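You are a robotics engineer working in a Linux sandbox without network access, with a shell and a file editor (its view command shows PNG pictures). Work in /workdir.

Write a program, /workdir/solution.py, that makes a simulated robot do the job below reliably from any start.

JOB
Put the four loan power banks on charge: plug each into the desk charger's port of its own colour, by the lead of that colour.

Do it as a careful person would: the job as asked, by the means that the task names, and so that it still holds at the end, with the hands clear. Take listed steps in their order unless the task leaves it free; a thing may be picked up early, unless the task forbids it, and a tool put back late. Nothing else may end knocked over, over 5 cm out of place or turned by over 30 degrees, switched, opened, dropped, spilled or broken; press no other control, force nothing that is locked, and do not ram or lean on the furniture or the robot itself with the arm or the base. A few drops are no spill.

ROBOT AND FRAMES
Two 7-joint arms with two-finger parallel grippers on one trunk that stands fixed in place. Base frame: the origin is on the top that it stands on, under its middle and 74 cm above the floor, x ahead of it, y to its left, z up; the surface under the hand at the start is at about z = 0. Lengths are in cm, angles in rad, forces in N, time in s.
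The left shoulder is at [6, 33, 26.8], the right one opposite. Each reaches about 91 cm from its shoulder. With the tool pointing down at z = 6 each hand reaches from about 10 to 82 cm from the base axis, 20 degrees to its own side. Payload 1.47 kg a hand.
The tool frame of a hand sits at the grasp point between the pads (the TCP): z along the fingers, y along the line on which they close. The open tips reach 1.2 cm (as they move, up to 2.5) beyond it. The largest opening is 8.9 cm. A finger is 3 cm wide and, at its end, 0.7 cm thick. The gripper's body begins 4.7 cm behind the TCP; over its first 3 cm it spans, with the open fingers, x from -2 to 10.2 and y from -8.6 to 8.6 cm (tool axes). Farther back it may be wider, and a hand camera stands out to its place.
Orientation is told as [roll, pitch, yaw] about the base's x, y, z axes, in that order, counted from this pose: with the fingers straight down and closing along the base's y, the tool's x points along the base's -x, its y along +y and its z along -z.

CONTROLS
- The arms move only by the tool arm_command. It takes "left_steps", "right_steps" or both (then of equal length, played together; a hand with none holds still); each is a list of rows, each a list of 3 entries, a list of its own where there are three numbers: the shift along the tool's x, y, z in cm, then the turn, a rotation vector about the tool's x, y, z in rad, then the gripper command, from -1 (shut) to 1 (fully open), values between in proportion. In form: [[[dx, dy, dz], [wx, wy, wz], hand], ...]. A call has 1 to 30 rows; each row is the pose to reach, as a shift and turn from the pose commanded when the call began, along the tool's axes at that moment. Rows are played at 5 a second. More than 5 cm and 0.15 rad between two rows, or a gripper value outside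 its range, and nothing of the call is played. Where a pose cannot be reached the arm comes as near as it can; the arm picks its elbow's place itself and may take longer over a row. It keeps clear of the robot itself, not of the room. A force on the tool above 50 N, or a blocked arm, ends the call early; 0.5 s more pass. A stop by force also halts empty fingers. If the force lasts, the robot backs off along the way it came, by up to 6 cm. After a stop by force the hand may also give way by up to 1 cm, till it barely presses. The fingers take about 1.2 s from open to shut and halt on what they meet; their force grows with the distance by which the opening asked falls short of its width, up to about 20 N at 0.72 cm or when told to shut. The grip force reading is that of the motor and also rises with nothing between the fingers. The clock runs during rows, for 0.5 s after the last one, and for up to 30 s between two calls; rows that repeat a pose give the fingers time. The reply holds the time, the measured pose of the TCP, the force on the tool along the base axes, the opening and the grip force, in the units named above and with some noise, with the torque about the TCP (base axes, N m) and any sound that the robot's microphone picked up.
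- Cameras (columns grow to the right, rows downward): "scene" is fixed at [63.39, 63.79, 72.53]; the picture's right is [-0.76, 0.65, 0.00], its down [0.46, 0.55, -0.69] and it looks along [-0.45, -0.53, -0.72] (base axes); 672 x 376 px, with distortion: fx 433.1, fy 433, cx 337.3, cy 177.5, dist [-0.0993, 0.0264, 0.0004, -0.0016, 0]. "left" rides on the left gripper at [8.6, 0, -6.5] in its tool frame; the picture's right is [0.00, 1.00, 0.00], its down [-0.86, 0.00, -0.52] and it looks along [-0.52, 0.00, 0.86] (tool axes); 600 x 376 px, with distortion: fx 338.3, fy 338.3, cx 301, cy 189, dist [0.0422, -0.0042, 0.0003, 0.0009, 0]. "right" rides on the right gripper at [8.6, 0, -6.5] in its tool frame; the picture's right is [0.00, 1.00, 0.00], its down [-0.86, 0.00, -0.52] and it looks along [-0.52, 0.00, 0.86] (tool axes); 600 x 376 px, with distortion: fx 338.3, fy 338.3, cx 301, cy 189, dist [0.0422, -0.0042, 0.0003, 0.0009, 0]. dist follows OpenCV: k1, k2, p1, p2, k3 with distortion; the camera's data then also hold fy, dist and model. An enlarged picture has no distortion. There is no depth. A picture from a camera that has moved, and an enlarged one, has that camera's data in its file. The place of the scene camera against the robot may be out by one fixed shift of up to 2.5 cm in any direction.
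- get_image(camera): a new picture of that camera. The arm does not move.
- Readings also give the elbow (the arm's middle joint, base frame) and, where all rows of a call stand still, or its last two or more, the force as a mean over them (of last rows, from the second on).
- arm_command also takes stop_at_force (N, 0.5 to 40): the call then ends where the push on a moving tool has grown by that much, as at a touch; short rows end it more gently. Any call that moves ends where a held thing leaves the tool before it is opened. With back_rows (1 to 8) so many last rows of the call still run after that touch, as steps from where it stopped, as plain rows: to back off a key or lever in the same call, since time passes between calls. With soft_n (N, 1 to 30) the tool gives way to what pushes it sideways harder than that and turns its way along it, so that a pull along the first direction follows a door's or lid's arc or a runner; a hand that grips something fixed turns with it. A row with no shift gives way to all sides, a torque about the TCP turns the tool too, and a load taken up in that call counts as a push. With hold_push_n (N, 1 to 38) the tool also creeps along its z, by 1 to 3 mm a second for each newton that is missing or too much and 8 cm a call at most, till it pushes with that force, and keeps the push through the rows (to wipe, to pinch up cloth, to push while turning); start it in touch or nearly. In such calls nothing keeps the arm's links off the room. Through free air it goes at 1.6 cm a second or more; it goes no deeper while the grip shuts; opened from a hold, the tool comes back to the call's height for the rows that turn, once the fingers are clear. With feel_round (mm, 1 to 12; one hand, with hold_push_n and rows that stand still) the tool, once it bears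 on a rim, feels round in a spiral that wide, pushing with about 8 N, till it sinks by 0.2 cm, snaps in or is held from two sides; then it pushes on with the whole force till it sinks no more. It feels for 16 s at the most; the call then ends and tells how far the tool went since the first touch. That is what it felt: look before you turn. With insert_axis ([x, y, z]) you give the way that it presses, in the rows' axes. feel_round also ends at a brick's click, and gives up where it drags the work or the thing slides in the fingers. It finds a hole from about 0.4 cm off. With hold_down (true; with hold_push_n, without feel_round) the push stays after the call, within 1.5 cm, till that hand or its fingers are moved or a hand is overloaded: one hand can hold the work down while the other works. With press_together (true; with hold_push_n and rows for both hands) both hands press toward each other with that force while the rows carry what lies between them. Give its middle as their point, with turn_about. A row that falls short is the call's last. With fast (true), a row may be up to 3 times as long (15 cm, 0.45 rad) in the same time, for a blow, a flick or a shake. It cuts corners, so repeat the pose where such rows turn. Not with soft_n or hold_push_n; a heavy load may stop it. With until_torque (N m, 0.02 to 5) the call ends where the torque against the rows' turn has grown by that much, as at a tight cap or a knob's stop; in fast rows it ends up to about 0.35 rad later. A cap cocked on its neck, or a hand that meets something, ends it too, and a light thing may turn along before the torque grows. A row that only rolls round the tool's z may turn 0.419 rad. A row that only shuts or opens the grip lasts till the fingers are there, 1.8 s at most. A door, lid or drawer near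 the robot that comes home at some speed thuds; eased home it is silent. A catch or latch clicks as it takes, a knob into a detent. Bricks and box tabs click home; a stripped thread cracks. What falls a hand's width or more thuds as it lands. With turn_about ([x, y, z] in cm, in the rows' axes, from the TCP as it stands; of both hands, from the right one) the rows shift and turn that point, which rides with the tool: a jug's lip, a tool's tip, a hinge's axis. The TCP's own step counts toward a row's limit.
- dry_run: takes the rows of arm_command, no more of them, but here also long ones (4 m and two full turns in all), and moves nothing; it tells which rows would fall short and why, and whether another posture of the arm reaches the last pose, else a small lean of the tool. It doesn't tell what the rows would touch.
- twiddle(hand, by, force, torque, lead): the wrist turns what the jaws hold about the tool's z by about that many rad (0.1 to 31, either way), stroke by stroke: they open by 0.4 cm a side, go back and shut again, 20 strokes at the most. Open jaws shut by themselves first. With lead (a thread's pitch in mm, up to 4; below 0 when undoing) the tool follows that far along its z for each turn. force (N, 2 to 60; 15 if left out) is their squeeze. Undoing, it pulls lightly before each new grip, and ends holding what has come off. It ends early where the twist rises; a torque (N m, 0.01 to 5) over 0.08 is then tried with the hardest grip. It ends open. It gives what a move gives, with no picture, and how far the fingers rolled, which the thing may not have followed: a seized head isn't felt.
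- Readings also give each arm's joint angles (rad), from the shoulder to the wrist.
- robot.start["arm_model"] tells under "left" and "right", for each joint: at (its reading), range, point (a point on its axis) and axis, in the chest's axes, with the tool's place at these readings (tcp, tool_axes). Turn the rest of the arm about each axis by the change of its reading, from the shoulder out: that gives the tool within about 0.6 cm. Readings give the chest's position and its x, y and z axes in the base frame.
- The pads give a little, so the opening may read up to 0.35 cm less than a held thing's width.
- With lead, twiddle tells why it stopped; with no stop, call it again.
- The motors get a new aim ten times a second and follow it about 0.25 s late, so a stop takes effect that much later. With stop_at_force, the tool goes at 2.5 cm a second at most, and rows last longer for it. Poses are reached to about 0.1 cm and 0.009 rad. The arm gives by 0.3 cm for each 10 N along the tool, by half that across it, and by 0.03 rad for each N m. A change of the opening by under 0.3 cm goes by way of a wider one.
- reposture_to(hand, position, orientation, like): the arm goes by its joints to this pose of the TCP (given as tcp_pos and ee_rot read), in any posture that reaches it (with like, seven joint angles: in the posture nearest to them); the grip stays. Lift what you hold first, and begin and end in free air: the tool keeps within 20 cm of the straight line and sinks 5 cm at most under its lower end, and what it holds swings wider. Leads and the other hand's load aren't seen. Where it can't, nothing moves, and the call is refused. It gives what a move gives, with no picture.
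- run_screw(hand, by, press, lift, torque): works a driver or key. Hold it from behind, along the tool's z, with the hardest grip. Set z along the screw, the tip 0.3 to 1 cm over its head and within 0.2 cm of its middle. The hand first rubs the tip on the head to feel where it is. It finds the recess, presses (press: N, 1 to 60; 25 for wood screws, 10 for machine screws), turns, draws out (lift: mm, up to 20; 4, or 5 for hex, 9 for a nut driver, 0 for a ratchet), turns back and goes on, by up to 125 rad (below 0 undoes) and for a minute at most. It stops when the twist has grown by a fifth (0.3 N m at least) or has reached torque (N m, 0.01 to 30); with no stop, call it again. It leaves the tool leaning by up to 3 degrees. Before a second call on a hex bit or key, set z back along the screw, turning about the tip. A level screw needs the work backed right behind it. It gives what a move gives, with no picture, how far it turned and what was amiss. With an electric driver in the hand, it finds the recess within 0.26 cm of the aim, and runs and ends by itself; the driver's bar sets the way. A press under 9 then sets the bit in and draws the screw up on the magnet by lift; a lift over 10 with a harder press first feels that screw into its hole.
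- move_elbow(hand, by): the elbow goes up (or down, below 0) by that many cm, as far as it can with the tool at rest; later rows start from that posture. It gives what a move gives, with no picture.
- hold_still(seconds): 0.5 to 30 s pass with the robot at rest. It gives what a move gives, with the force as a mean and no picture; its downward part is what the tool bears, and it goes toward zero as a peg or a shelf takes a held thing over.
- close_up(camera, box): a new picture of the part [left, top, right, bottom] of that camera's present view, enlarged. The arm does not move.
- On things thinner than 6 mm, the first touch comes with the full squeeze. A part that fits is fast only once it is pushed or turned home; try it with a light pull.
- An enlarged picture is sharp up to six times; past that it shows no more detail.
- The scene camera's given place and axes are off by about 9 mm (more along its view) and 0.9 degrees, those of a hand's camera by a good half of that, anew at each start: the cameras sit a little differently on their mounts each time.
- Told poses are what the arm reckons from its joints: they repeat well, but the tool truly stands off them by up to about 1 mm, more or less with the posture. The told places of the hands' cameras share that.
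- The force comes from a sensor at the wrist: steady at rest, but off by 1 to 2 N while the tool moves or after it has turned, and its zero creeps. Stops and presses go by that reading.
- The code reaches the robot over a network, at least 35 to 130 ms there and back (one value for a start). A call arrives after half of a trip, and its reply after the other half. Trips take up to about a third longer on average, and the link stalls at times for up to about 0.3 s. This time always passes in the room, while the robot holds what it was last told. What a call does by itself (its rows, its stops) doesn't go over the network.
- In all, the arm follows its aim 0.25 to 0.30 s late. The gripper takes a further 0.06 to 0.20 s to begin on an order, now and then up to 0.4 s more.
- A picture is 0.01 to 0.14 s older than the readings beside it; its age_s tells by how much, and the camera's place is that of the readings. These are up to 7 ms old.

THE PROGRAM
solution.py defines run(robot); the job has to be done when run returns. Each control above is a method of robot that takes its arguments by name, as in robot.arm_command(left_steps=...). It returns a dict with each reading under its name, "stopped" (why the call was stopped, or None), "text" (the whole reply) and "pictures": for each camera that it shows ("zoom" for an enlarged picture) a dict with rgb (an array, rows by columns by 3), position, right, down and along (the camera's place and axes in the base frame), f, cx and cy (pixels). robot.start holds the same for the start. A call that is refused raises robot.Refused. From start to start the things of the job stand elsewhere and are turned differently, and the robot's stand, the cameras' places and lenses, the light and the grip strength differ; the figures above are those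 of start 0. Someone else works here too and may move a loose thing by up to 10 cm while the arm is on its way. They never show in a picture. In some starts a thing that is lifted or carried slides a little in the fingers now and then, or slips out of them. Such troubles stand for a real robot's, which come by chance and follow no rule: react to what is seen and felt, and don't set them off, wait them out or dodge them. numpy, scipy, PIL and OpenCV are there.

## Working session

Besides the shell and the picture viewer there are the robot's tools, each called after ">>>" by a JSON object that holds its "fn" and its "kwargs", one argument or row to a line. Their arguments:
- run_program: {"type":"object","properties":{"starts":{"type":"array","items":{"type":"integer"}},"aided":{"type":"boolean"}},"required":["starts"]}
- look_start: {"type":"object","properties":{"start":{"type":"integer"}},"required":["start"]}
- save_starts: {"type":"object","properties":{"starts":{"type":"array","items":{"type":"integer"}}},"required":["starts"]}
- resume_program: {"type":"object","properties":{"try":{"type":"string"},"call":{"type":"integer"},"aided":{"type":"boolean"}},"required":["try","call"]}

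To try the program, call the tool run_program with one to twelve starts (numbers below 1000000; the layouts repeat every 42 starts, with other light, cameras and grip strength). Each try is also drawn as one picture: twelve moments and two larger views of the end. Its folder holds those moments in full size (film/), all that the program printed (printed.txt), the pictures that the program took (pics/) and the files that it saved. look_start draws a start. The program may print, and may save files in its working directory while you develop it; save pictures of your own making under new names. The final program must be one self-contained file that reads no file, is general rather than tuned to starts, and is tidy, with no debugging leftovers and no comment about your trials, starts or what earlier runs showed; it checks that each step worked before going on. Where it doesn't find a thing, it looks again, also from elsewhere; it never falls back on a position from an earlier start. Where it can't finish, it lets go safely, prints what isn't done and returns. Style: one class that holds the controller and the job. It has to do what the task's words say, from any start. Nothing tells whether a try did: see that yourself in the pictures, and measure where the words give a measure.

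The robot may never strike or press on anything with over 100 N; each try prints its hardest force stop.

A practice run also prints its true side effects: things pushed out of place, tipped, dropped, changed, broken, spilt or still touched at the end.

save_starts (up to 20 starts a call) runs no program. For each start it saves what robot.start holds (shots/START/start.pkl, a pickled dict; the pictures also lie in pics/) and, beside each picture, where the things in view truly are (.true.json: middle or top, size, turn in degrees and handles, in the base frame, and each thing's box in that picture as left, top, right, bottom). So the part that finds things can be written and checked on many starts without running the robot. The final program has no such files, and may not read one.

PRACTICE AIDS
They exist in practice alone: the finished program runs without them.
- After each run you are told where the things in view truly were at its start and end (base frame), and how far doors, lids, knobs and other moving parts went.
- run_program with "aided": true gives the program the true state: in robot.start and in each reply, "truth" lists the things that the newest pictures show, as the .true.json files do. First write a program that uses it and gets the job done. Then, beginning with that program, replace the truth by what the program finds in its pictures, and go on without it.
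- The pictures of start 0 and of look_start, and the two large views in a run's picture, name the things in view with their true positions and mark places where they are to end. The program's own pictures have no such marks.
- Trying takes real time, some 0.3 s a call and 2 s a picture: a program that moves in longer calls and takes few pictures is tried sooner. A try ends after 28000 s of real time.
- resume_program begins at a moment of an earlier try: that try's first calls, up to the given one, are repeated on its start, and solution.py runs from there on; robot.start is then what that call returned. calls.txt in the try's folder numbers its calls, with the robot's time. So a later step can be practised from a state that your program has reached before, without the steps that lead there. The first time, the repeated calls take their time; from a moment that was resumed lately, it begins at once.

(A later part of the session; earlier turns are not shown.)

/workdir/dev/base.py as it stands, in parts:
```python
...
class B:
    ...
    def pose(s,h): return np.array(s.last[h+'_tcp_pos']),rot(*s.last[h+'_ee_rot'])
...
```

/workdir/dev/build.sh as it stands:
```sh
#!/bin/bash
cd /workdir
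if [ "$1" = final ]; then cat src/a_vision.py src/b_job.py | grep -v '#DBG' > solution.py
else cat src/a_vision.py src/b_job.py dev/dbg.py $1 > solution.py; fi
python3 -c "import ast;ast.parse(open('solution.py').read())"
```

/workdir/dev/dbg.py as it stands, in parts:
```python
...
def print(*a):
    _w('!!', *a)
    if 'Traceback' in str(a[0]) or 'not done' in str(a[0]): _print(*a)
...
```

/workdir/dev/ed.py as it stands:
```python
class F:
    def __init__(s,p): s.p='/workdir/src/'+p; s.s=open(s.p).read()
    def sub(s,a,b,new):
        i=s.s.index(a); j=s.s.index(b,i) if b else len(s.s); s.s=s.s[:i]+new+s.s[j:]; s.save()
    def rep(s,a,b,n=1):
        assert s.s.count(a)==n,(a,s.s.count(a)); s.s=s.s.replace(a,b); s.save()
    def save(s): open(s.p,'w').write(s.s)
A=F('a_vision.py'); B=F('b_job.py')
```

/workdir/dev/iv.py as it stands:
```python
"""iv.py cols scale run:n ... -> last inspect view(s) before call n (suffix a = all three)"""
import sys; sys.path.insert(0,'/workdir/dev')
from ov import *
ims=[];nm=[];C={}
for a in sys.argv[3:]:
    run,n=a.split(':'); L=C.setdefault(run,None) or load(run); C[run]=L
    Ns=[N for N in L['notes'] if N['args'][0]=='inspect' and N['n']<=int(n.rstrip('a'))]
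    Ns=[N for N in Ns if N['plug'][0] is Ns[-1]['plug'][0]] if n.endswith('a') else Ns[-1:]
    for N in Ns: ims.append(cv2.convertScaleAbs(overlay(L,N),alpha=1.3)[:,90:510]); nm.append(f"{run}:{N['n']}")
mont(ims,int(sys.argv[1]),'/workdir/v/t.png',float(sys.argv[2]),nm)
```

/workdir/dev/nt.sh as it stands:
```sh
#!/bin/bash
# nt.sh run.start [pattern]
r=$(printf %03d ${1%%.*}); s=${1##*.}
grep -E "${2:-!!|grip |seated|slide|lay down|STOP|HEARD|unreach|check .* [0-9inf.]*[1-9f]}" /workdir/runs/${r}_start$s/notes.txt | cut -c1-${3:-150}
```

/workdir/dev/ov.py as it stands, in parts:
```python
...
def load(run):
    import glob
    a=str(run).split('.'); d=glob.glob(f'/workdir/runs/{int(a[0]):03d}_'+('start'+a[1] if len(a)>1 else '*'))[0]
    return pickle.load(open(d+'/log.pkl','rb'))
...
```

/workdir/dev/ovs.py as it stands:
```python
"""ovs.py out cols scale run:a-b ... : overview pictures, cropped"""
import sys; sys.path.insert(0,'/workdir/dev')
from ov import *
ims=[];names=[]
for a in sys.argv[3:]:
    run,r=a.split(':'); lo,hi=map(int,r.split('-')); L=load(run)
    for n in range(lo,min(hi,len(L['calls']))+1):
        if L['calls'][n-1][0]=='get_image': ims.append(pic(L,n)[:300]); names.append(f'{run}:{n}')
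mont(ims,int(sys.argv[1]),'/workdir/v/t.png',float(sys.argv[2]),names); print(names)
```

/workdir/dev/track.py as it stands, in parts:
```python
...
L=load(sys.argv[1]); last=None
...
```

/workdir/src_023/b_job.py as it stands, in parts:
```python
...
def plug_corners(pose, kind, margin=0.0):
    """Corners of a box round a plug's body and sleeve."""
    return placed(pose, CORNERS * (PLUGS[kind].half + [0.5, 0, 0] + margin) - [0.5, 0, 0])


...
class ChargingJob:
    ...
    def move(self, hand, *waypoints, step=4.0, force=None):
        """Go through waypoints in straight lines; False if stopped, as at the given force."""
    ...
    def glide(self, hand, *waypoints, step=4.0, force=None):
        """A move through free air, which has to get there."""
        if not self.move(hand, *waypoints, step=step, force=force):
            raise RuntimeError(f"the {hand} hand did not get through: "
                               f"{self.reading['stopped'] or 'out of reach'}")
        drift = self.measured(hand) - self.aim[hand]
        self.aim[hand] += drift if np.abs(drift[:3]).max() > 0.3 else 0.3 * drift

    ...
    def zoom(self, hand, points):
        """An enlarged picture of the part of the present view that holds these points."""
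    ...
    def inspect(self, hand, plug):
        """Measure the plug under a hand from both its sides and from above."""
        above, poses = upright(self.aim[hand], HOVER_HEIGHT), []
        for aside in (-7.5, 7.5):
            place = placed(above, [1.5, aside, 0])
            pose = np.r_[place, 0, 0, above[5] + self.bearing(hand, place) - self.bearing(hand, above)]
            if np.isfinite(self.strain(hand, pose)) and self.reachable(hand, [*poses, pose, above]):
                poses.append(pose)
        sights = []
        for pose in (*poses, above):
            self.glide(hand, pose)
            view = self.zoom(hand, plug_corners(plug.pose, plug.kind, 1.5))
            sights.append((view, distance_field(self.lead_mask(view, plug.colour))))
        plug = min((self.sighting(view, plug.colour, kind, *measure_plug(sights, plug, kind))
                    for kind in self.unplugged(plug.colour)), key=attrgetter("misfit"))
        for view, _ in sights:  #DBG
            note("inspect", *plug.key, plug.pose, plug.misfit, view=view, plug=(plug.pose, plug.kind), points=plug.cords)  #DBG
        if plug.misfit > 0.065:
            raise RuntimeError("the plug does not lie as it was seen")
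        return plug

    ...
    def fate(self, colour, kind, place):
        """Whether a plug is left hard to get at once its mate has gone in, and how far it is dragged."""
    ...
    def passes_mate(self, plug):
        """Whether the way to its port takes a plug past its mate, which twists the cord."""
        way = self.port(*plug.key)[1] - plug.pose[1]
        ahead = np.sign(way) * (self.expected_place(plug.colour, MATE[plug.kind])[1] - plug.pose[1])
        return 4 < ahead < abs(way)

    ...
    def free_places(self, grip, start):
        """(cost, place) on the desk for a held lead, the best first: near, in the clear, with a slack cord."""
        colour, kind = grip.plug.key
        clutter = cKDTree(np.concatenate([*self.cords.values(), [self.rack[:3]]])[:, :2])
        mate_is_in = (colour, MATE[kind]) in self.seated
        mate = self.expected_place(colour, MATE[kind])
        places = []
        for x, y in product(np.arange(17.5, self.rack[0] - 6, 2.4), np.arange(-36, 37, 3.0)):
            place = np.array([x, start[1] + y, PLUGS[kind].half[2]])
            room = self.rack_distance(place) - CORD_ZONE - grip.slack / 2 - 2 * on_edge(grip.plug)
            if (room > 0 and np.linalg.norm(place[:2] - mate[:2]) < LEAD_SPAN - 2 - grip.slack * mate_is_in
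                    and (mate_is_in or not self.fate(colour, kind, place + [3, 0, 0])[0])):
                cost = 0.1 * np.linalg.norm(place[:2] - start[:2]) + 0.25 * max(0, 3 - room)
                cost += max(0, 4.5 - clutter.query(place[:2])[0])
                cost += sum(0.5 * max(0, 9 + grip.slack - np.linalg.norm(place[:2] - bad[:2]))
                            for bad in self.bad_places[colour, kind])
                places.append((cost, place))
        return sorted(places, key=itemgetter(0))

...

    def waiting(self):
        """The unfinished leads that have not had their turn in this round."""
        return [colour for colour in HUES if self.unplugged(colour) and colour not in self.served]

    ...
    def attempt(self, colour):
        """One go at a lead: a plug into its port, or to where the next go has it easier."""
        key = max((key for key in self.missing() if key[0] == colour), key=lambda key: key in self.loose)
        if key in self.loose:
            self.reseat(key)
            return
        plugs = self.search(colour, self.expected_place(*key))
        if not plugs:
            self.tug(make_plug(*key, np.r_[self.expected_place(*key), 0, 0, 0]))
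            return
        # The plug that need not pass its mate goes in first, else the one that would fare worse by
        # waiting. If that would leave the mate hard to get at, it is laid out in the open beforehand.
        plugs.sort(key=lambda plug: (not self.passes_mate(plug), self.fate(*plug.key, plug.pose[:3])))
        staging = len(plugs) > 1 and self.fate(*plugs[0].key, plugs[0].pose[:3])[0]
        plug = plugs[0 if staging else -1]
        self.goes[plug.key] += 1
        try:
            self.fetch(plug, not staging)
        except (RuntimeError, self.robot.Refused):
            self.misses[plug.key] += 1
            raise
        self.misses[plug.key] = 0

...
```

View /workdir/v/t.png

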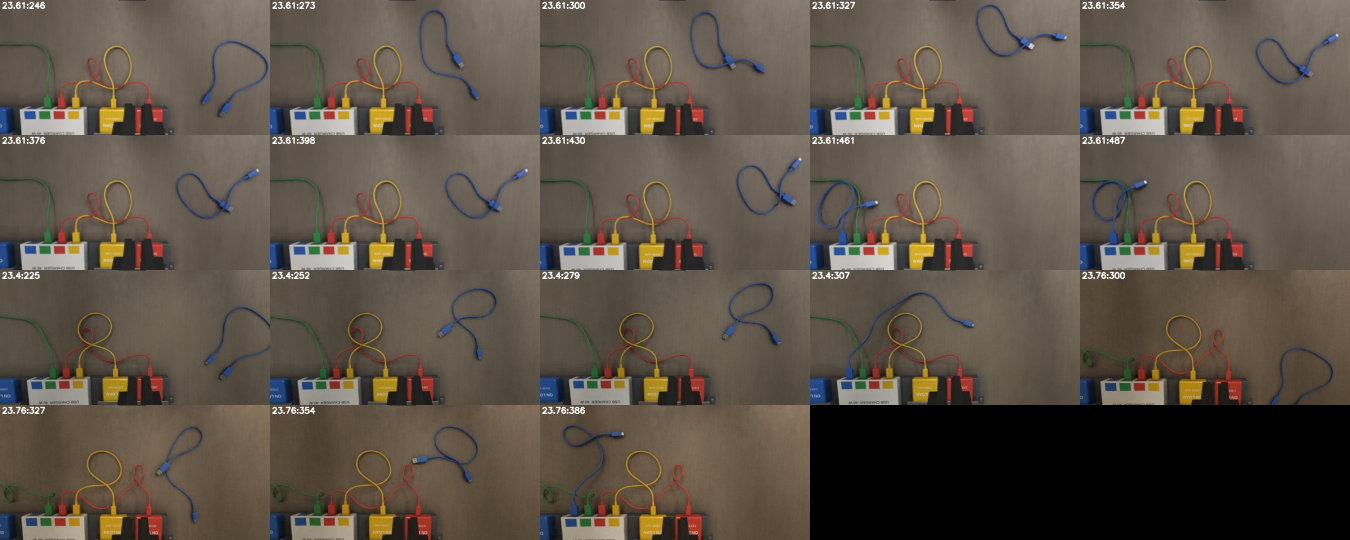

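```bash
cd /workdir && PYTHONPATH=dev python3 - <<'E'
from ed import *
B.rep('''        plugs.sort(key=lambda plug: (not self.passes_mate(plug), self.fate(*plug.key, plug.pose[:3])))
        staging = len(plugs) > 1 and self.fate(*plugs[0].key, plugs[0].pose[:3])[0]
        plug = plugs[0 if staging else -1]
''','''        plug, staging = self.next_plug(plugs)
''')
B.sub('''        # The plug that need not pass its mate''','''        plug, staging =''','')
B.rep('''    def waiting(self):''','''    def next_plug(self, plugs):
        """Which of a lead's plugs to take, and whether only to lay it out in the open.

        Unless it keeps failing, the one that need not pass its mate goes in first, else the one that
        would fare worse by waiting. A mate that this would leave hard to get at is moved beforehand.
        """
        *later, first = sorted(plugs, key=lambda plug: (
            -(self.goes[plug.key] // 3), not self.passes_mate(plug), self.fate(*plug.key, plug.pose[:3])))
        for mate in later:
            if self.fate(*mate.key, mate.pose[:3])[0] and self.goes[mate.key] < 3:
                return mate, True
        return first, False

    def waiting(self):''')
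B.rep('''        places = []
        for x, y in product(np.arange(17.5''','''        # A plug that is to follow its mate stays behind it.
        behind = np.sign(start[1] - mate[1]) if self.passes_mate(grip.plug) and not mate_is_in else 0
        places = []
        for x, y in product(np.arange(17.5''')
B.rep('''                cost += max(0, 4.5 - clutter.query(place[:2])[0])
''','''                cost += max(0, 4.5 - clutter.query(place[:2])[0])
                cost += 0.7 * max(0, 6 * abs(behind) - behind * (place[1] - mate[1]))
''')
B.rep('''            self.glide(hand, pose)
            view = self.zoom(hand, plug_corners(plug.pose''','''            self.move(hand, pose)
            view = self.zoom(hand, plug_corners(plug.pose''')
E
dev/build.sh
```

```text
(no output)
```

>>> {"fn": "run_program", "kwargs": {
  "starts": [103,46,118,85,87,91,92,93,95,105,112,113],
  "aided": true
}}

```text
start 103: the program ran to its end; ended at 422 s after 348 calls; force stops 0; side effects: none; picture: runs/024_start103/film.png
truly, at the start (base frame, cm): blue charging lead middle [32.1, 57.3, 0.2]; wide blue plug middle [43.8, 54.6, 0.5], turned -118.0 degrees; small blue plug middle [40.9, 49.4, 0.4], turned -118.0 degrees; red charging lead middle [34.1, 19.0, 0.2]; wide red plug middle [31.1, 30.8, 0.5], turned 2.0 degrees; small red plug middle [37.1, 30.3, 0.4], turned -2.0 degrees; yellow charging lead middle [33.6, 7.5, 0.3]; wide yellow plug middle [33.1, -4.2, 0.5], turned 166.0 degrees; small yellow plug middle [27.5, -2.9, 0.4], turned 166.0 degrees; green charging lead middle [35.4, -33.0, 0.2]; wide green plug middle [47.4, -33.5, 0.5], turned -107.0 degrees; small green plug middle [45.5, -39.1, 0.4], turned -107.0 degrees
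truly, at the end (base frame, cm): blue charging lead middle [30.3, -0.1, 1.8]; wide blue plug middle [41.8, 4.9, 4.2], turned -90.0 degrees; small blue plug middle [41.6, -4.5, 4.2], turned -90.0 degrees; red charging lead middle [35.3, 21.5, 2.8]; wide red plug middle [41.8, 11.7, 4.2], turned -90.0 degrees; small red plug middle [41.6, 33.5, 4.2], turned -90.0 degrees; yellow charging lead middle [33.8, 23.5, 2.0]; wide yellow plug middle [41.8, 15.1, 4.2], turned -90.0 degrees; small yellow plug middle [41.6, 24.5, 4.2], turned -90.0 degrees; green charging lead middle [30.7, -2.5, 1.7]; wide green plug middle [41.8, 8.3, 4.2], turned -90.0 degrees
seated 8 real 745 cpu 21

start 46: the program ran to its end; ended at 424 s after 333 calls; force stops 0; side effects: none; picture: runs/024_start46/film.png
truly, at the start (base frame, cm): blue charging lead middle [31.7, 45.3, 0.2]; wide blue plug middle [42.7, 40.4, 0.5], turned -128.0 degrees; small blue plug middle [38.8, 35.8, 0.4], turned -128.0 degrees; red charging lead middle [34.1, -6.4, 0.2]; wide red plug middle [30.2, 1.8, 0.5], turned 37.0 degrees; small red plug middle [35.1, 5.3, 0.4], turned 37.0 degrees; yellow charging lead middle [33.2, -18.5, 0.2]; wide yellow plug middle [32.8, -30.5, 0.5], turned 163.0 degrees; small yellow plug middle [27.1, -28.6, 0.4], turned 163.0 degrees; green charging lead middle [25.7, -36.5, 0.2]; wide green plug middle [38.5, -36.1, 0.5], turned -122.0 degrees; small green plug middle [35.2, -41.2, 0.4], turned -122.0 degrees
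truly, at the end (base frame, cm): blue charging lead middle [30.3, -15.1, 1.9]; wide blue plug middle [41.8, -10.2, 4.2], turned -90.0 degrees; small blue plug middle [41.6, -19.5, 4.2], turned -90.0 degrees; red charging lead middle [35.5, 5.4, 2.1]; wide red plug middle [41.8, -3.3, 4.2], turned -90.0 degrees; small red plug middle [41.6, 18.5, 4.2], turned -90.0 degrees; yellow charging lead middle [32.5, 6.1, 2.1]; wide yellow plug middle [41.8, 0.1, 4.2], turned -90.0 degrees; small yellow plug middle [41.6, 9.5, 4.2], turned -90.0 degrees; green charging lead middle [30.8, -19.5, 1.7]; wide green plug middle [41.8, -6.7, 4.2], turned -90.0 degrees; small green plug middle [41.6, -28.5, 4.2], turned -90.0 degrees
seated 8 real 686 cpu 18

start 118: the program ran to its end; ended at 714 s after 553 calls; force stops 0; side effects: none; picture: runs/024_start118/film.png
truly, at the start (base frame, cm): blue charging lead middle [41.2, 45.1, 0.2]; wide blue plug middle [52.9, 42.5, 0.5], turned -118.0 degrees; small blue plug middle [50.0, 37.2, 0.4], turned -118.0 degrees; red charging lead middle [33.0, 2.3, 0.2]; wide red plug middle [31.8, 9.4, 0.5], turned 27.0 degrees; small red plug middle [37.2, 12.0, 0.4], turned 27.0 degrees; yellow charging lead middle [25.3, -7.1, 0.2]; wide yellow plug middle [31.2, -17.5, 0.5], turned -165.0 degrees; small yellow plug middle [25.3, -18.9, 0.4], turned -165.0 degrees; green charging lead middle [32.9, -41.3, 0.2]; wide green plug middle [44.3, -37.5, 0.5], turned -87.0 degrees; small green plug middle [44.5, -43.5, 0.4], turned -87.0 degrees
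truly, at the end (base frame, cm): blue charging lead middle [30.3, -10.1, 1.8]; wide blue plug middle [41.8, -5.1, 4.2], turned -90.0 degrees; small blue plug middle [41.6, -14.5, 4.2], turned -90.0 degrees; red charging lead middle [34.9, 13.8, 2.7]; wide red plug middle [41.8, 1.7, 4.2], turned -90.0 degrees; small red plug middle [41.6, 23.5, 4.2], turned -90.0 degrees; yellow charging lead middle [31.9, 12.5, 2.9]; wide yellow plug middle [41.7, 5.1, 4.2], turned -92.0 degrees; small yellow plug middle [41.6, 14.5, 4.2], turned -90.0 degrees; green charging lead middle [30.7, -12.4, 1.6]; wide green plug middle [41.8, -1.7, 4.2], turned -90.0 degrees; small green plug middle [41.6, -23.5, 4.2], turned -90.0 degrees
seated 8 real 1353 cpu 28

start 85: the program ran to its end; ended at 459 s after 358 calls; force stops 0; side effects: none; picture: runs/024_start85/film.png
truly, at the start (base frame, cm): blue charging lead middle [21.1, 30.4, 0.2]; wide blue plug middle [32.8, 32.9, 0.5], turned -92.0 degrees; small blue plug middle [32.4, 26.9, 0.4], turned -92.0 degrees; red charging lead middle [36.1, -3.2, 0.2]; wide red plug middle [32.6, 7.7, 0.5], turned 15.0 degrees; small red plug middle [38.5, 9.0, 0.4], turned 15.0 degrees; yellow charging lead middle [36.5, -18.7, 0.2]; wide yellow plug middle [39.1, -31.3, 0.5], turned 159.0 degrees; small yellow plug middle [33.5, -29.0, 0.4], turned 159.0 degrees; green charging lead middle [20.6, -52.3, 0.2]; wide green plug middle [28.1, -42.9, 0.5], turned -53.0 degrees; small green plug middle [31.5, -47.8, 0.4], turned -53.0 degrees
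truly, at the end (base frame, cm): blue charging lead middle [30.2, -19.0, 1.8]; wide blue plug middle [41.8, -15.1, 4.2], turned -90.0 degrees; small blue plug middle [41.6, -24.5, 4.2], turned -90.0 degrees; red charging lead middle [33.7, 0.2, 2.7]; wide red plug middle [41.8, -8.3, 4.2], turned -90.0 degrees; small red plug middle [41.6, 13.5, 4.2], turned -90.0 degrees; yellow charging lead middle [32.0, -0.6, 2.2]; wide yellow plug middle [41.8, -4.9, 4.2], turned -90.0 degrees; small yellow plug middle [41.6, 4.5, 4.2], turned -90.0 degrees; green charging lead middle [30.7, -22.7, 1.6]; wide green plug middle [41.8, -11.7, 4.2], turned -90.0 degrees; small green plug middle [41.6, -33.5, 4.2], turned -90.0 degrees
seated 8 real 740 cpu 20

start 87: the program ran to its end; ended at 463 s after 365 calls; force stops 0; side effects: none; picture: runs/024_start87/film.png
truly, at the start (base frame, cm): blue charging lead middle [39.9, 36.6, 0.2]; wide blue plug middle [49.9, 43.2, 0.5], turned -71.0 degrees; small blue plug middle [51.7, 37.5, 0.4], turned -71.0 degrees; red charging lead middle [33.4, 0.3, 0.3]; wide red plug middle [28.4, 11.0, 0.5], turned 12.0 degrees; small red plug middle [34.3, 12.1, 0.4], turned 12.0 degrees; yellow charging lead middle [32.9, -10.4, 0.3]; wide yellow plug middle [39.6, -20.5, 0.5], turned -159.0 degrees; small yellow plug middle [33.8, -21.9, 0.4], turned -164.0 degrees; green charging lead middle [36.4, -40.1, 0.2]; wide green plug middle [48.4, -39.8, 0.5], turned -103.0 degrees; small green plug middle [46.9, -45.6, 0.4], turned -103.0 degrees
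truly, at the end (base frame, cm): blue charging lead middle [30.3, -10.1, 1.8]; wide blue plug middle [41.8, -5.1, 4.2], turned -90.0 degrees; small blue plug middle [41.6, -14.5, 4.2], turned -90.0 degrees; red charging lead middle [35.2, 10.4, 2.3]; wide red plug middle [41.8, 1.7, 4.2], turned -90.0 degrees; small red plug middle [41.6, 23.5, 4.2], turned -90.0 degrees; yellow charging lead middle [34.1, 10.0, 2.1]; wide yellow plug middle [41.8, 5.1, 4.2], turned -90.0 degrees; small yellow plug middle [41.6, 14.5, 4.2], turned -90.0 degrees; green charging lead middle [30.7, -12.6, 1.7]; wide green plug middle [41.8, -1.7, 4.2], turned -90.0 degrees; small green plug middle [41.6, -23.5, 4.2], turned -90.0 degrees
seated 8 real 816 cpu 21

start 91: the program ran to its end; ended at 433 s after 357 calls; force stops 0; side effects: none; picture: runs/024_start91/film.png
truly, at the start (base frame, cm): blue charging lead middle [34.0, 35.8, 0.2]; wide blue plug middle [43.3, 43.4, 0.5], turned -65.0 degrees; small blue plug middle [45.6, 37.9, 0.4], turned -65.0 degrees; red charging lead middle [32.1, -1.5, 0.2]; wide red plug middle [25.2, 8.2, 0.5], turned 21.0 degrees; small red plug middle [30.9, 10.2, 0.4], turned 21.0 degrees; yellow charging lead middle [11.5, -3.2, 0.2]; wide yellow plug middle [20.8, -10.6, 0.5], turned -143.0 degrees; small yellow plug middle [15.9, -14.1, 0.4], turned -143.0 degrees; green charging lead middle [28.0, -50.0, 0.2]; wide green plug middle [39.8, -48.0, 0.5], turned -95.0 degrees; small green plug middle [39.1, -54.0, 0.4], turned -95.0 degrees
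truly, at the end (base frame, cm): blue charging lead middle [30.2, -14.9, 1.8]; wide blue plug middle [41.8, -10.1, 4.2], turned -90.0 degrees; small blue plug middle [41.6, -19.5, 4.2], turned -90.0 degrees; red charging lead middle [33.6, 4.7, 2.7]; wide red plug middle [41.8, -3.3, 4.2], turned -90.0 degrees; small red plug middle [41.6, 18.5, 4.2], turned -90.0 degrees; yellow charging lead middle [32.6, 6.4, 2.1]; wide yellow plug middle [41.8, 0.1, 4.2], turned -90.0 degrees; small yellow plug middle [41.6, 9.5, 4.2], turned -90.0 degrees; green charging lead middle [30.7, -17.6, 1.6]; wide green plug middle [41.8, -6.7, 4.2], turned -90.0 degrees; small green plug middle [41.6, -28.5, 4.2], turned -90.0 degrees
seated 8 real 695 cpu 20

start 92: the program ran to its end; ended at 478 s after 392 calls; force stops 0; side effects: none; picture: runs/024_start92/film.png
truly, at the start (base frame, cm): blue charging lead middle [43.1, 47.6, 0.2]; wide blue plug middle [54.8, 45.2, 0.5], turned -116.0 degrees; small blue plug middle [52.1, 39.9, 0.4], turned -116.0 degrees; red charging lead middle [14.4, 7.9, 0.2]; wide red plug middle [18.8, 19.1, 0.5], turned -36.0 degrees; small red plug middle [23.5, 15.4, 0.4], turned -36.0 degrees; yellow charging lead middle [35.9, -13.0, 0.2]; wide yellow plug middle [37.6, -25.4, 0.5], turned 164.0 degrees; small yellow plug middle [31.9, -23.5, 0.4], turned 164.0 degrees; green charging lead middle [23.3, -49.4, 0.2]; wide green plug middle [32.0, -41.2, 0.5], turned -61.0 degrees; small green plug middle [34.7, -46.6, 0.4], turned -61.0 degrees
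truly, at the end (base frame, cm): blue charging lead middle [30.3, -10.2, 1.8]; wide blue plug middle [41.8, -5.1, 4.2], turned -90.0 degrees; small blue plug middle [41.6, -14.5, 4.2], turned -90.0 degrees; red charging lead middle [35.0, 8.3, 2.7]; wide red plug middle [41.8, 1.7, 4.2], turned -90.0 degrees; small red plug middle [41.6, 23.5, 4.2], turned -90.0 degrees; yellow charging lead middle [32.1, 9.8, 2.1]; wide yellow plug middle [41.7, 5.1, 4.2], turned -90.0 degrees; small yellow plug middle [41.6, 14.5, 4.2], turned -90.0 degrees; green charging lead middle [30.7, -12.6, 1.6]; wide green plug middle [41.8, -1.7, 4.2], turned -90.0 degrees; small green plug middle [41.6, -23.5, 4.2], turned -90.0 degrees
seated 8 real 808 cpu 20

start 93: the program ran to its end; ended at 566 s after 438 calls; force stops 0; side effects: none; picture: runs/024_start93/film.png
truly, at the start (base frame, cm): blue charging lead middle [42.2, 36.4, 0.2]; wide blue plug middle [52.4, 42.0, 0.5], turned -70.0 degrees; small blue plug middle [54.4, 36.3, 0.4], turned -70.0 degrees; red charging lead middle [34.0, -2.5, 0.2]; wide red plug middle [30.8, 5.6, 0.5], turned 35.0 degrees; small red plug middle [35.8, 9.0, 0.4], turned 35.0 degrees; yellow charging lead middle [36.8, -14.3, 0.2]; wide yellow plug middle [37.4, -27.0, 0.5], turned 147.0 degrees; small yellow plug middle [32.4, -23.7, 0.4], turned 147.0 degrees; green charging lead middle [33.0, -37.3, 0.2]; wide green plug middle [43.8, -32.1, 0.5], turned -79.0 degrees; small green plug middle [44.7, -38.0, 0.4], turned -79.0 degrees
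truly, at the end (base frame, cm): blue charging lead middle [30.2, -9.2, 1.8]; wide blue plug middle [41.8, -5.1, 4.2], turned -90.0 degrees; small blue plug middle [41.6, -14.5, 4.2], turned -90.0 degrees; red charging lead middle [35.6, 10.1, 2.7]; wide red plug middle [41.8, 1.7, 4.2], turned -90.0 degrees; small red plug middle [41.6, 23.5, 4.2], turned -90.0 degrees; yellow charging lead middle [34.4, 9.5, 2.2]; wide yellow plug middle [41.7, 5.1, 4.2], turned -90.0 degrees; small yellow plug middle [41.6, 14.5, 4.2], turned 90.0 degrees; green charging lead middle [30.7, -12.8, 1.6]; wide green plug middle [41.8, -1.7, 4.2], turned -90.0 degrees; small green plug middle [41.6, -23.5, 4.2], turned -90.0 degrees
seated 8 real 970 cpu 24

start 95: the program ran to its end; ended at 447 s after 365 calls; force stops 0; side effects: none; picture: runs/024_start95/film.png
truly, at the start (base frame, cm): blue charging lead middle [37.1, 41.7, 0.2]; wide blue plug middle [46.3, 48.8, 0.5], turned -59.0 degrees; small blue plug middle [49.2, 43.6, 0.4], turned -59.0 degrees; red charging lead middle [30.7, 21.8, 0.2]; wide red plug middle [21.7, 29.6, 0.5], turned 35.0 degrees; small red plug middle [26.7, 32.9, 0.4], turned 35.0 degrees; yellow charging lead middle [34.7, 1.8, 0.2]; wide yellow plug middle [32.6, -10.3, 0.5], turned 150.0 degrees; small yellow plug middle [27.5, -7.2, 0.4], turned 150.0 degrees; green charging lead middle [20.7, -24.4, 0.2]; wide green plug middle [32.7, -23.8, 0.5], turned -102.0 degrees; small green plug middle [31.3, -29.7, 0.4], turned -102.0 degrees
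truly, at the end (base frame, cm): blue charging lead middle [30.2, 1.2, 1.9]; wide blue plug middle [41.8, 4.9, 4.2], turned -90.0 degrees; small blue plug middle [41.6, -4.5, 4.2], turned -90.0 degrees; red charging lead middle [33.8, 19.6, 2.6]; wide red plug middle [41.8, 11.7, 4.2], turned -90.0 degrees; small red plug middle [41.6, 33.5, 4.2], turned -90.0 degrees; yellow charging lead middle [32.5, 20.4, 2.1]; wide yellow plug middle [41.8, 15.1, 4.2], turned -90.0 degrees; small yellow plug middle [41.6, 24.5, 4.2], turned -90.0 degrees; green charging lead middle [30.7, -2.4, 1.6]; wide green plug middle [41.8, 8.3, 4.2], turned -90.0 degrees; small green plug middle [41.6, -13.5, 4.2], turned -90.0 degrees
seated 8 real 766 cpu 19

start 105: the program ran to its end; ended at 488 s after 364 calls; force stops 0; side effects: none; picture: runs/024_start105/film.png
truly, at the start (base frame, cm): blue charging lead middle [44.4, 49.2, 0.2]; wide blue plug middle [55.3, 54.1, 0.5], turned -80.0 degrees; small blue plug middle [56.1, 48.1, 0.4], turned -80.0 degrees; red charging lead middle [34.6, 14.4, 0.2]; wide red plug middle [28.8, 24.9, 0.5], turned 14.0 degrees; small red plug middle [34.7, 26.2, 0.4], turned 14.0 degrees; yellow charging lead middle [34.3, 7.2, 0.4]; wide yellow plug middle [39.2, 0.6, 0.5], turned 149.0 degrees; small yellow plug middle [34.1, 3.8, 0.4], turned 149.0 degrees; green charging lead middle [33.0, -23.0, 0.2]; wide green plug middle [44.5, -26.5, 0.5], turned -122.0 degrees; small green plug middle [41.2, -31.5, 0.4], turned -122.0 degrees
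truly, at the end (base frame, cm): blue charging lead middle [30.3, -0.2, 1.8]; wide blue plug middle [41.8, 4.9, 4.2], turned -90.0 degrees; small blue plug middle [41.6, -4.5, 4.2], turned -90.0 degrees; red charging lead middle [33.9, 19.9, 2.4]; wide red plug middle [41.8, 11.7, 4.2], turned -90.0 degrees; small red plug middle [41.6, 33.5, 4.2], turned -90.0 degrees; yellow charging lead middle [35.7, 18.2, 2.7]; wide yellow plug middle [41.8, 15.1, 4.2], turned -90.0 degrees; small yellow plug middle [41.6, 24.5, 4.2], turned -90.0 degrees; green charging lead middle [30.7, -2.5, 1.6]; wide green plug middle [41.8, 8.3, 4.2], turned -90.0 degrees
seated 8 real 799 cpu 21

start 112: the program ran to its end; ended at 497 s after 355 calls; force stops 0; side effects: none; picture: runs/024_start112/film.png
truly, at the start (base frame, cm): blue charging lead middle [24.5, 32.7, 0.2]; wide blue plug middle [32.0, 42.1, 0.5], turned -53.0 degrees; small blue plug middle [35.5, 37.2, 0.4], turned -53.0 degrees; red charging lead middle [28.8, 12.2, 0.3]; wide red plug middle [19.7, 20.3, 0.5], turned 39.0 degrees; small red plug middle [24.9, 23.2, 0.4], turned 33.0 degrees; yellow charging lead middle [32.4, 1.6, 0.3]; wide yellow plug middle [38.9, -8.4, 0.5], turned -160.0 degrees; small yellow plug middle [33.2, -10.2, 0.4], turned -163.0 degrees; green charging lead middle [36.4, -34.6, 0.2]; wide green plug middle [43.9, -25.3, 0.5], turned -54.0 degrees; small green plug middle [47.4, -30.2, 0.4], turned -54.0 degrees
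truly, at the end (base frame, cm): blue charging lead middle [30.2, 0.0, 1.8]; wide blue plug middle [41.8, 4.9, 4.2], turned -90.0 degrees; small blue plug middle [41.6, -4.5, 4.2], turned -90.0 degrees; red charging lead middle [36.2, 20.9, 2.3]; wide red plug middle [41.8, 11.7, 4.2], turned -90.0 degrees; small red plug middle [41.6, 33.5, 4.2], turned -90.0 degrees; yellow charging lead middle [33.2, 23.3, 1.8]; wide yellow plug middle [41.7, 15.1, 4.2], turned -90.0 degrees; small yellow plug middle [41.6, 24.5, 4.2], turned -90.0 degrees; green charging lead middle [30.7, -2.5, 1.7]; wide green plug middle [41.8, 8.3, 4.2], turned -90.0 degrees; small green plug middle [41.6, -13.5, 4.2], turned -90.0 degrees
seated 8 real 865 cpu 20

start 113: the program ran to its end; ended at 493 s after 411 calls; force stops 0; side effects: none; picture: runs/024_start113/film.png
truly, at the start (base frame, cm): blue charging lead middle [42.0, 36.7, 0.2]; wide blue plug middle [49.7, 45.9, 0.5], turned -55.0 degrees; small blue plug middle [53.0, 40.9, 0.4], turned -55.0 degrees; red charging lead middle [33.2, -2.4, 0.2]; wide red plug middle [34.1, 9.5, 0.5], turned -19.0 degrees; small red plug middle [39.7, 7.4, 0.4], turned -19.0 degrees; yellow charging lead middle [36.3, -15.6, 0.2]; wide yellow plug middle [38.7, -27.9, 0.5], turned 176.0 degrees; small yellow plug middle [32.7, -27.3, 0.4], turned 176.0 degrees; green charging lead middle [33.2, -39.2, 0.2]; wide green plug middle [44.3, -43.5, 0.5], turned -126.0 degrees; small green plug middle [40.7, -48.3, 0.4], turned -126.0 degrees
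truly, at the end (base frame, cm): blue charging lead middle [30.3, -10.2, 1.8]; wide blue plug middle [41.8, -5.1, 4.2], turned -90.0 degrees; small blue plug middle [41.6, -14.5, 4.2], turned -90.0 degrees; red charging lead middle [34.8, 9.5, 2.5]; wide red plug middle [41.8, 1.7, 4.2], turned -90.0 degrees; small red plug middle [41.6, 23.5, 4.2], turned -90.0 degrees; yellow charging lead middle [31.8, 10.0, 2.1]; wide yellow plug middle [41.8, 5.1, 4.2], turned -90.0 degrees; small yellow plug middle [41.6, 14.5, 4.2], turned -90.0 degrees; green charging lead middle [30.7, -12.6, 1.6]; wide green plug middle [41.8, -1.7, 4.2], turned -90.0 degrees; small green plug middle [41.6, -23.5, 4.2], turned -90.0 degrees
seated 8 real 848 cpu 22
```

```bash
cd /workdir && cp -r src src_024 && python3 dev/story.py 24
```

```text
24_start103 422s: rs | rw | ys | yw | 182:gs R x0.8 r0.21 z0.3 o1.27 LAY | gw | 239:gs R x0.8 r-0.15 z0.1 o1.27 IN | 265:bw L x0.8 o1.6 LAY | 297:bs L x0.8 r-0.17 z0.3 o1.27 IN | bw
24_start105 488s: rs | rw | ys | 137:slide yw | yw | 196:gs R x0.8 o1.28 LAY | gw | gs | 281:bw L x0.8 o1.6 LAY | 313:bs L x0.8 r-0.16 z0.3 o1.28 IN | bw
24_start112 497s: rs | rw | 126:yw L x2.0 o1.59 LAY | ys | yw | 218:gs R x0.8 o1.29 LAY | gw | gs | bs | bw
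24_start113 493s: 53:slide rs | rs | rw | 143:yw R x-1.4 o1.61 LAY | yw | ys | 241:gs R x0.8 o1.28 LAY | gw | 298:gs R x0.8 r-0.19 z0.3 o1.23 IN | 324:bw L x0.8 o1.61 LAY | bs | bw
24_start118 714s: rs | 104:rw R x2.0 o1.64 LAY | 130:rw L x0.8 o1.64 h0.13 <RD pop> | rw | 145: <small red plug: it does not sit flush in its port> | 184:yw R x0.8 o1.61 <yellow lead: the plug sits badly in the fingers> | 186:yw R x0.8 LAY | yw | ys | 281:gs R x0.8 o1.27 LAY | gw | gs | 363:bw L x0.8 o1.61 LAY | 395:bs L x0.8 r-0.19 z0.4 o1.25 IN | bw | 450:slide rs | 459:slide rs | 468:slide rs | 498:rs L x-1.4 m0.041 o1.27 h0.13 LAY | rs
024_start46 424s: rs | rw | yw | ys | gw | gs | 245:bw L x0.8 o1.6 LAY | bs | bw
024_start85 459s: 71:rs L x-1.4 o1.28 LAY | rs | rw | 138:slide yw | yw | ys | 218:gw R x0.8 o1.6 LAY | 249:gs R x0.8 r-0.17 z0.3 o1.28 IN | gw | bs | bw
024_start87 463s: rs | rw | 110:slide yw | yw | ys | 196:gs R x0.8 r0.16 z0.3 o1.24 LAY | gw | 253:gs R x0.8 r-0.15 z0.3 o1.27 IN | 279:bw L x0.8 o1.59 LAY | 311:bs L x0.8 r-0.20 z0.4 o1.27 IN | bw
024_start91 433s: rs | rw | yw | ys | 189:gs R x0.8 r-0.20 z0.3 o1.28 LAY | gw | 246:gs R x0.8 r-0.18 z0.2 o1.28 IN | 271:bw L x0.8 o1.6 LAY | 303:bs L x0.8 r-0.20 z0.4 o1.28 IN | bw
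024_start92 478s: rs | rw | yw | ys | 194:gw R x0.8 o1.6 LAY | gw | gs | 274:bw L x0.8 o1.6 LAY | 306:bs L x0.8 r-0.22 z0.4 o1.24 IN | bw | 347: <wide red plug: it does not sit flush in its port>
024_start93 566s: rs | 100:rw L x2.0 o1.6 LAY | 125:rw L x-1.4 o1.67 LAY | rw | yw | ys | 240:gs R x0.8 o1.28 LAY | 267:gw R x2.0 o1.6 LAY | gs | gw | 352:bw L x0.8 o1.6 LAY | 384:bs L x0.8 lean0.09 r0.27 z0.5 o1.28 IN | bw
024_start95 447s: rs | 90:rw R x0.8 o1.61 LAY | rw | yw | ys | gw | 235:gs R x0.8 r-0.15 z0.2 o1.23 IN | 261:bw L x0.8 o1.61 LAY | 280:slide bs | 314:bs L x0.8 lean0.04 r0.28 z0.4 o1.29 IN | bw
```

View /workdir/runs/024_start113/film.png

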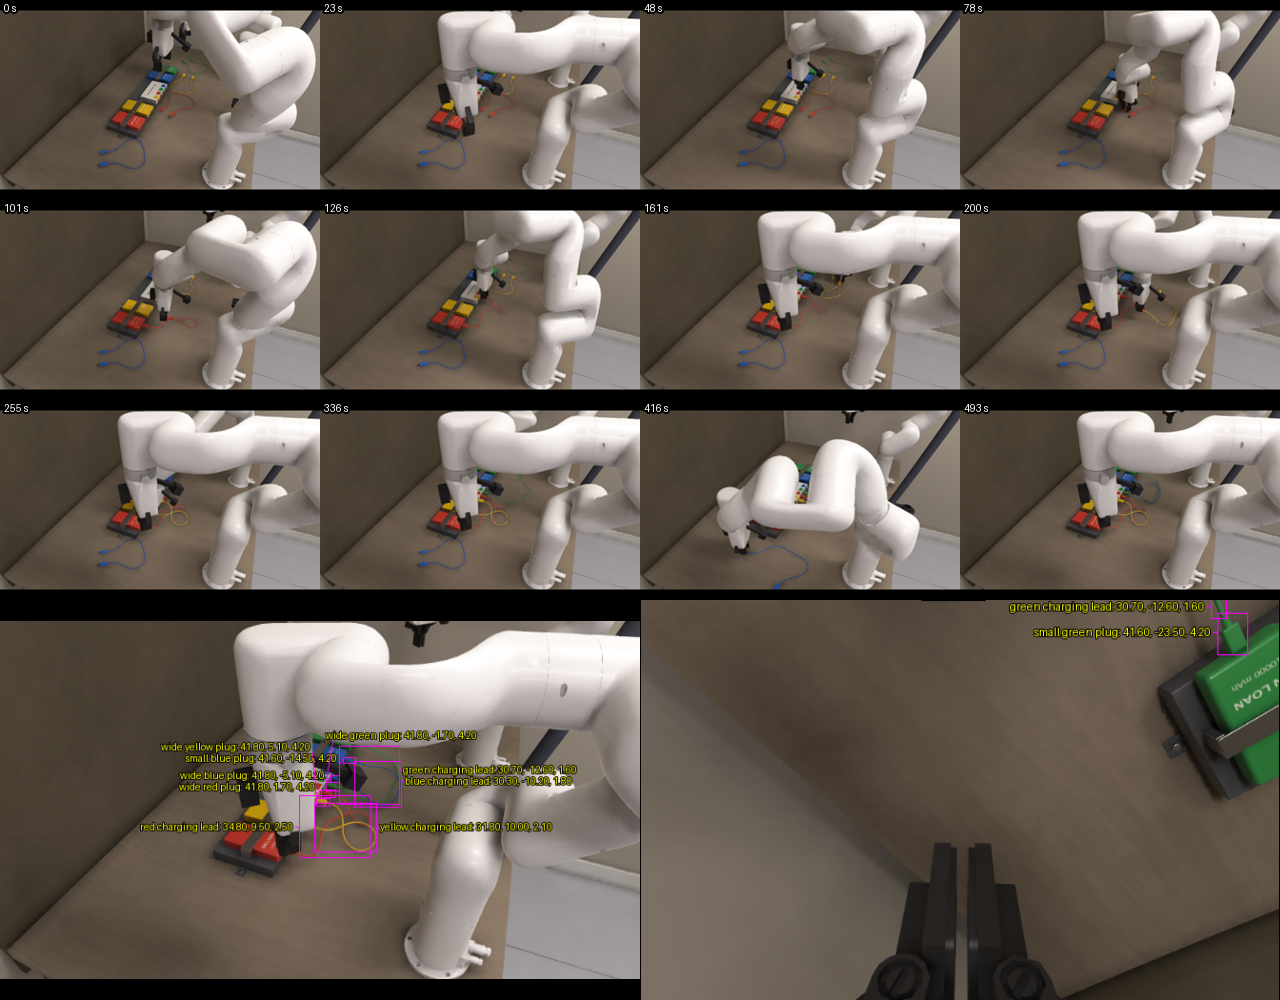

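```bash
cd /workdir && dev/nt.sh 24.118 'room|hover|lay down|inspect|picked|second' 200 | awk -F'[][ ]' '$2>75 && $2<135' | uniq; python3 dev/ovs.py 4 0.55 24.118:46-150 >/dev/null; cp v/t.png v/t1.png; python3 dev/iv.py 6 0.52 24.118:100 24.118:128 24.93:97 24.93:122 24.93:150 23.31:98; python3 -c "
import cv2,numpy as np
a=cv2.imread('v/t1.png');b=cv2.imread('v/t.png');w=max(a.shape[1],b.shape[1])
cv2.imwrite('v/t.png',np.vstack([np.pad(x,((0,0),(0,w-x.shape[1]),(0,0))) for x in (a,b)]))"
```

```text
[81 82s] room [(1, 0, 2), (1, 0, 2), (1, 0, 2), (1, 0, 1)]
[82 86s] hover red wide left [32.277  6.899  2.65   0.     0.     1.825] 2.0 False 0.0
[91 91s] inspect red wide [31.708  8.874  0.437 -0.026 -0.024  1.819] 0.038
[91 91s] room [(1, 0, 2), (1, 0, 2), (1, 0, 2), (1, 0, 0)]
[94 103s] hover red wide right [32.199  6.936  2.637  0.     0.    -4.464] 2.0 False 0.0
[99 110s] second bite 0.243 1.61
[102 114s] picked right [-0.009  0.084 -0.087  0.002 -0.005 -0.001] 1.64
[104 120s] lay down 1.332 [27.1   12.936  0.45   0.     0.    -4.464] [ 0.  0.  0.  0.  0. -0.]
[113 138s] room [(1, 0, 2), (1, 0, 2), (1, 0, 2), (1, 0, 2)]
[114 141s] hover red wide left [27.647 13.048  2.65   0.     0.     0.742] 0.75 True 0.0
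[123 146s] inspect red wide [28.2   13.61   0.468 -0.04  -0.021  0.746] 0.034
[123 146s] room [(1, 0, 2), (1, 0, 2), (1, 0, 2), (1, 0, 2)]
[125 149s] hover red wide left [27.649 13.101  2.668  0.     0.     0.746] 0.75 True 0.0
[129 159s] picked left [0.021 0.029 0.132 0.002 0.    0.004] 1.64
```

View /workdir/v/t.png

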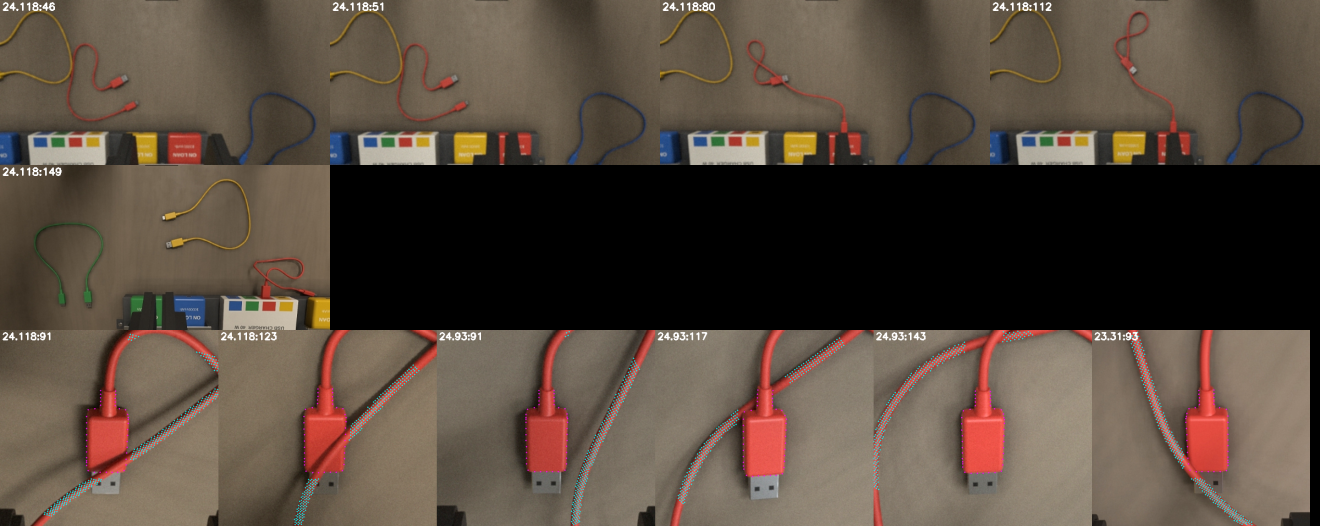

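```bash
cd /workdir && cat dev/track.py; cat > dev/dist.py <<'E'
import sys,glob,pickle,numpy as np
for d in sorted(sum((glob.glob(f'/workdir/runs/{int(a):03d}_*') for a in sys.argv[1:]),[])):
    try: L=pickle.load(open(d+'/log.pkl','rb'))
    except Exception: continue
    last={}; high=0
    for n,(name,k,r,_) in enumerate(L['calls'],1):
        if 'left_tcp_pos' not in r: continue
        high=high+1 if min(r['left_tcp_pos'][2],r['right_tcp_pos'][2])>10.5 else 0
        for t in r.get('truth',[]) or []:
            nm=t.get('name'); p=t.get('middle') or t.get('top')
            if 'plug' not in nm: continue
            p=np.array(p)
            if nm in last and high>n-last[nm][1]+2 and np.linalg.norm(p-last[nm][0])>1.5: print(d[-12:],n,name,nm,last[nm][0],p)
            last[nm]=(p,n)
E
python3 dev/dist.py 19 21 22 23 24; grep -h "left the tool" runs/0{19,21,22,23,24}_*/notes.txt | grep STOP | wc -l
```

```text
import sys; sys.path.insert(0,'/workdir/dev')
from ov import *
L=load(sys.argv[1]); last=None
for n,(name,k,r,t) in enumerate(L['calls'],1):
    for T in r.get('truth',[]):
        if T['name']==sys.argv[2]:
            cur=np.r_[T['centre'],T['yaw']/20,T.get('tilt',90)/20]
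            if last is None or np.abs(cur-last).max()>0.12: print(n,name,T['centre'],T['yaw'],T.get('tilt')); last=cur
            ln=n
print('last seen',ln)
1Traceback (most recent call last):
  File "/workdir/dev/dist.py", line 13, in <module>
    if nm in last and high>n-last[nm][1]+2 and np.linalg.norm(p-last[nm][0])>1.5: print(d[-12:],n,name,nm,last[nm][0],p)
                                                              ~^~~~~~~~~~~~
TypeError: unsupported operand type(s) for -: 'NoneType' and 'NoneType'
```

```bash
cd /workdir && sed -i "s/p=t.get('middle') or t.get('top')/p=t['centre']/" dev/dist.py && python3 dev/dist.py 16 17 19 21 22 23 24
```

```text
/022_start68 197 arm_command wide yellow plug [31.5 -0.1 11.6] [31.5  1.4 11. ]
/023_start79 202 arm_command small red plug [31.3  0.1 11.5] [31.3  1.5 10.9]
```

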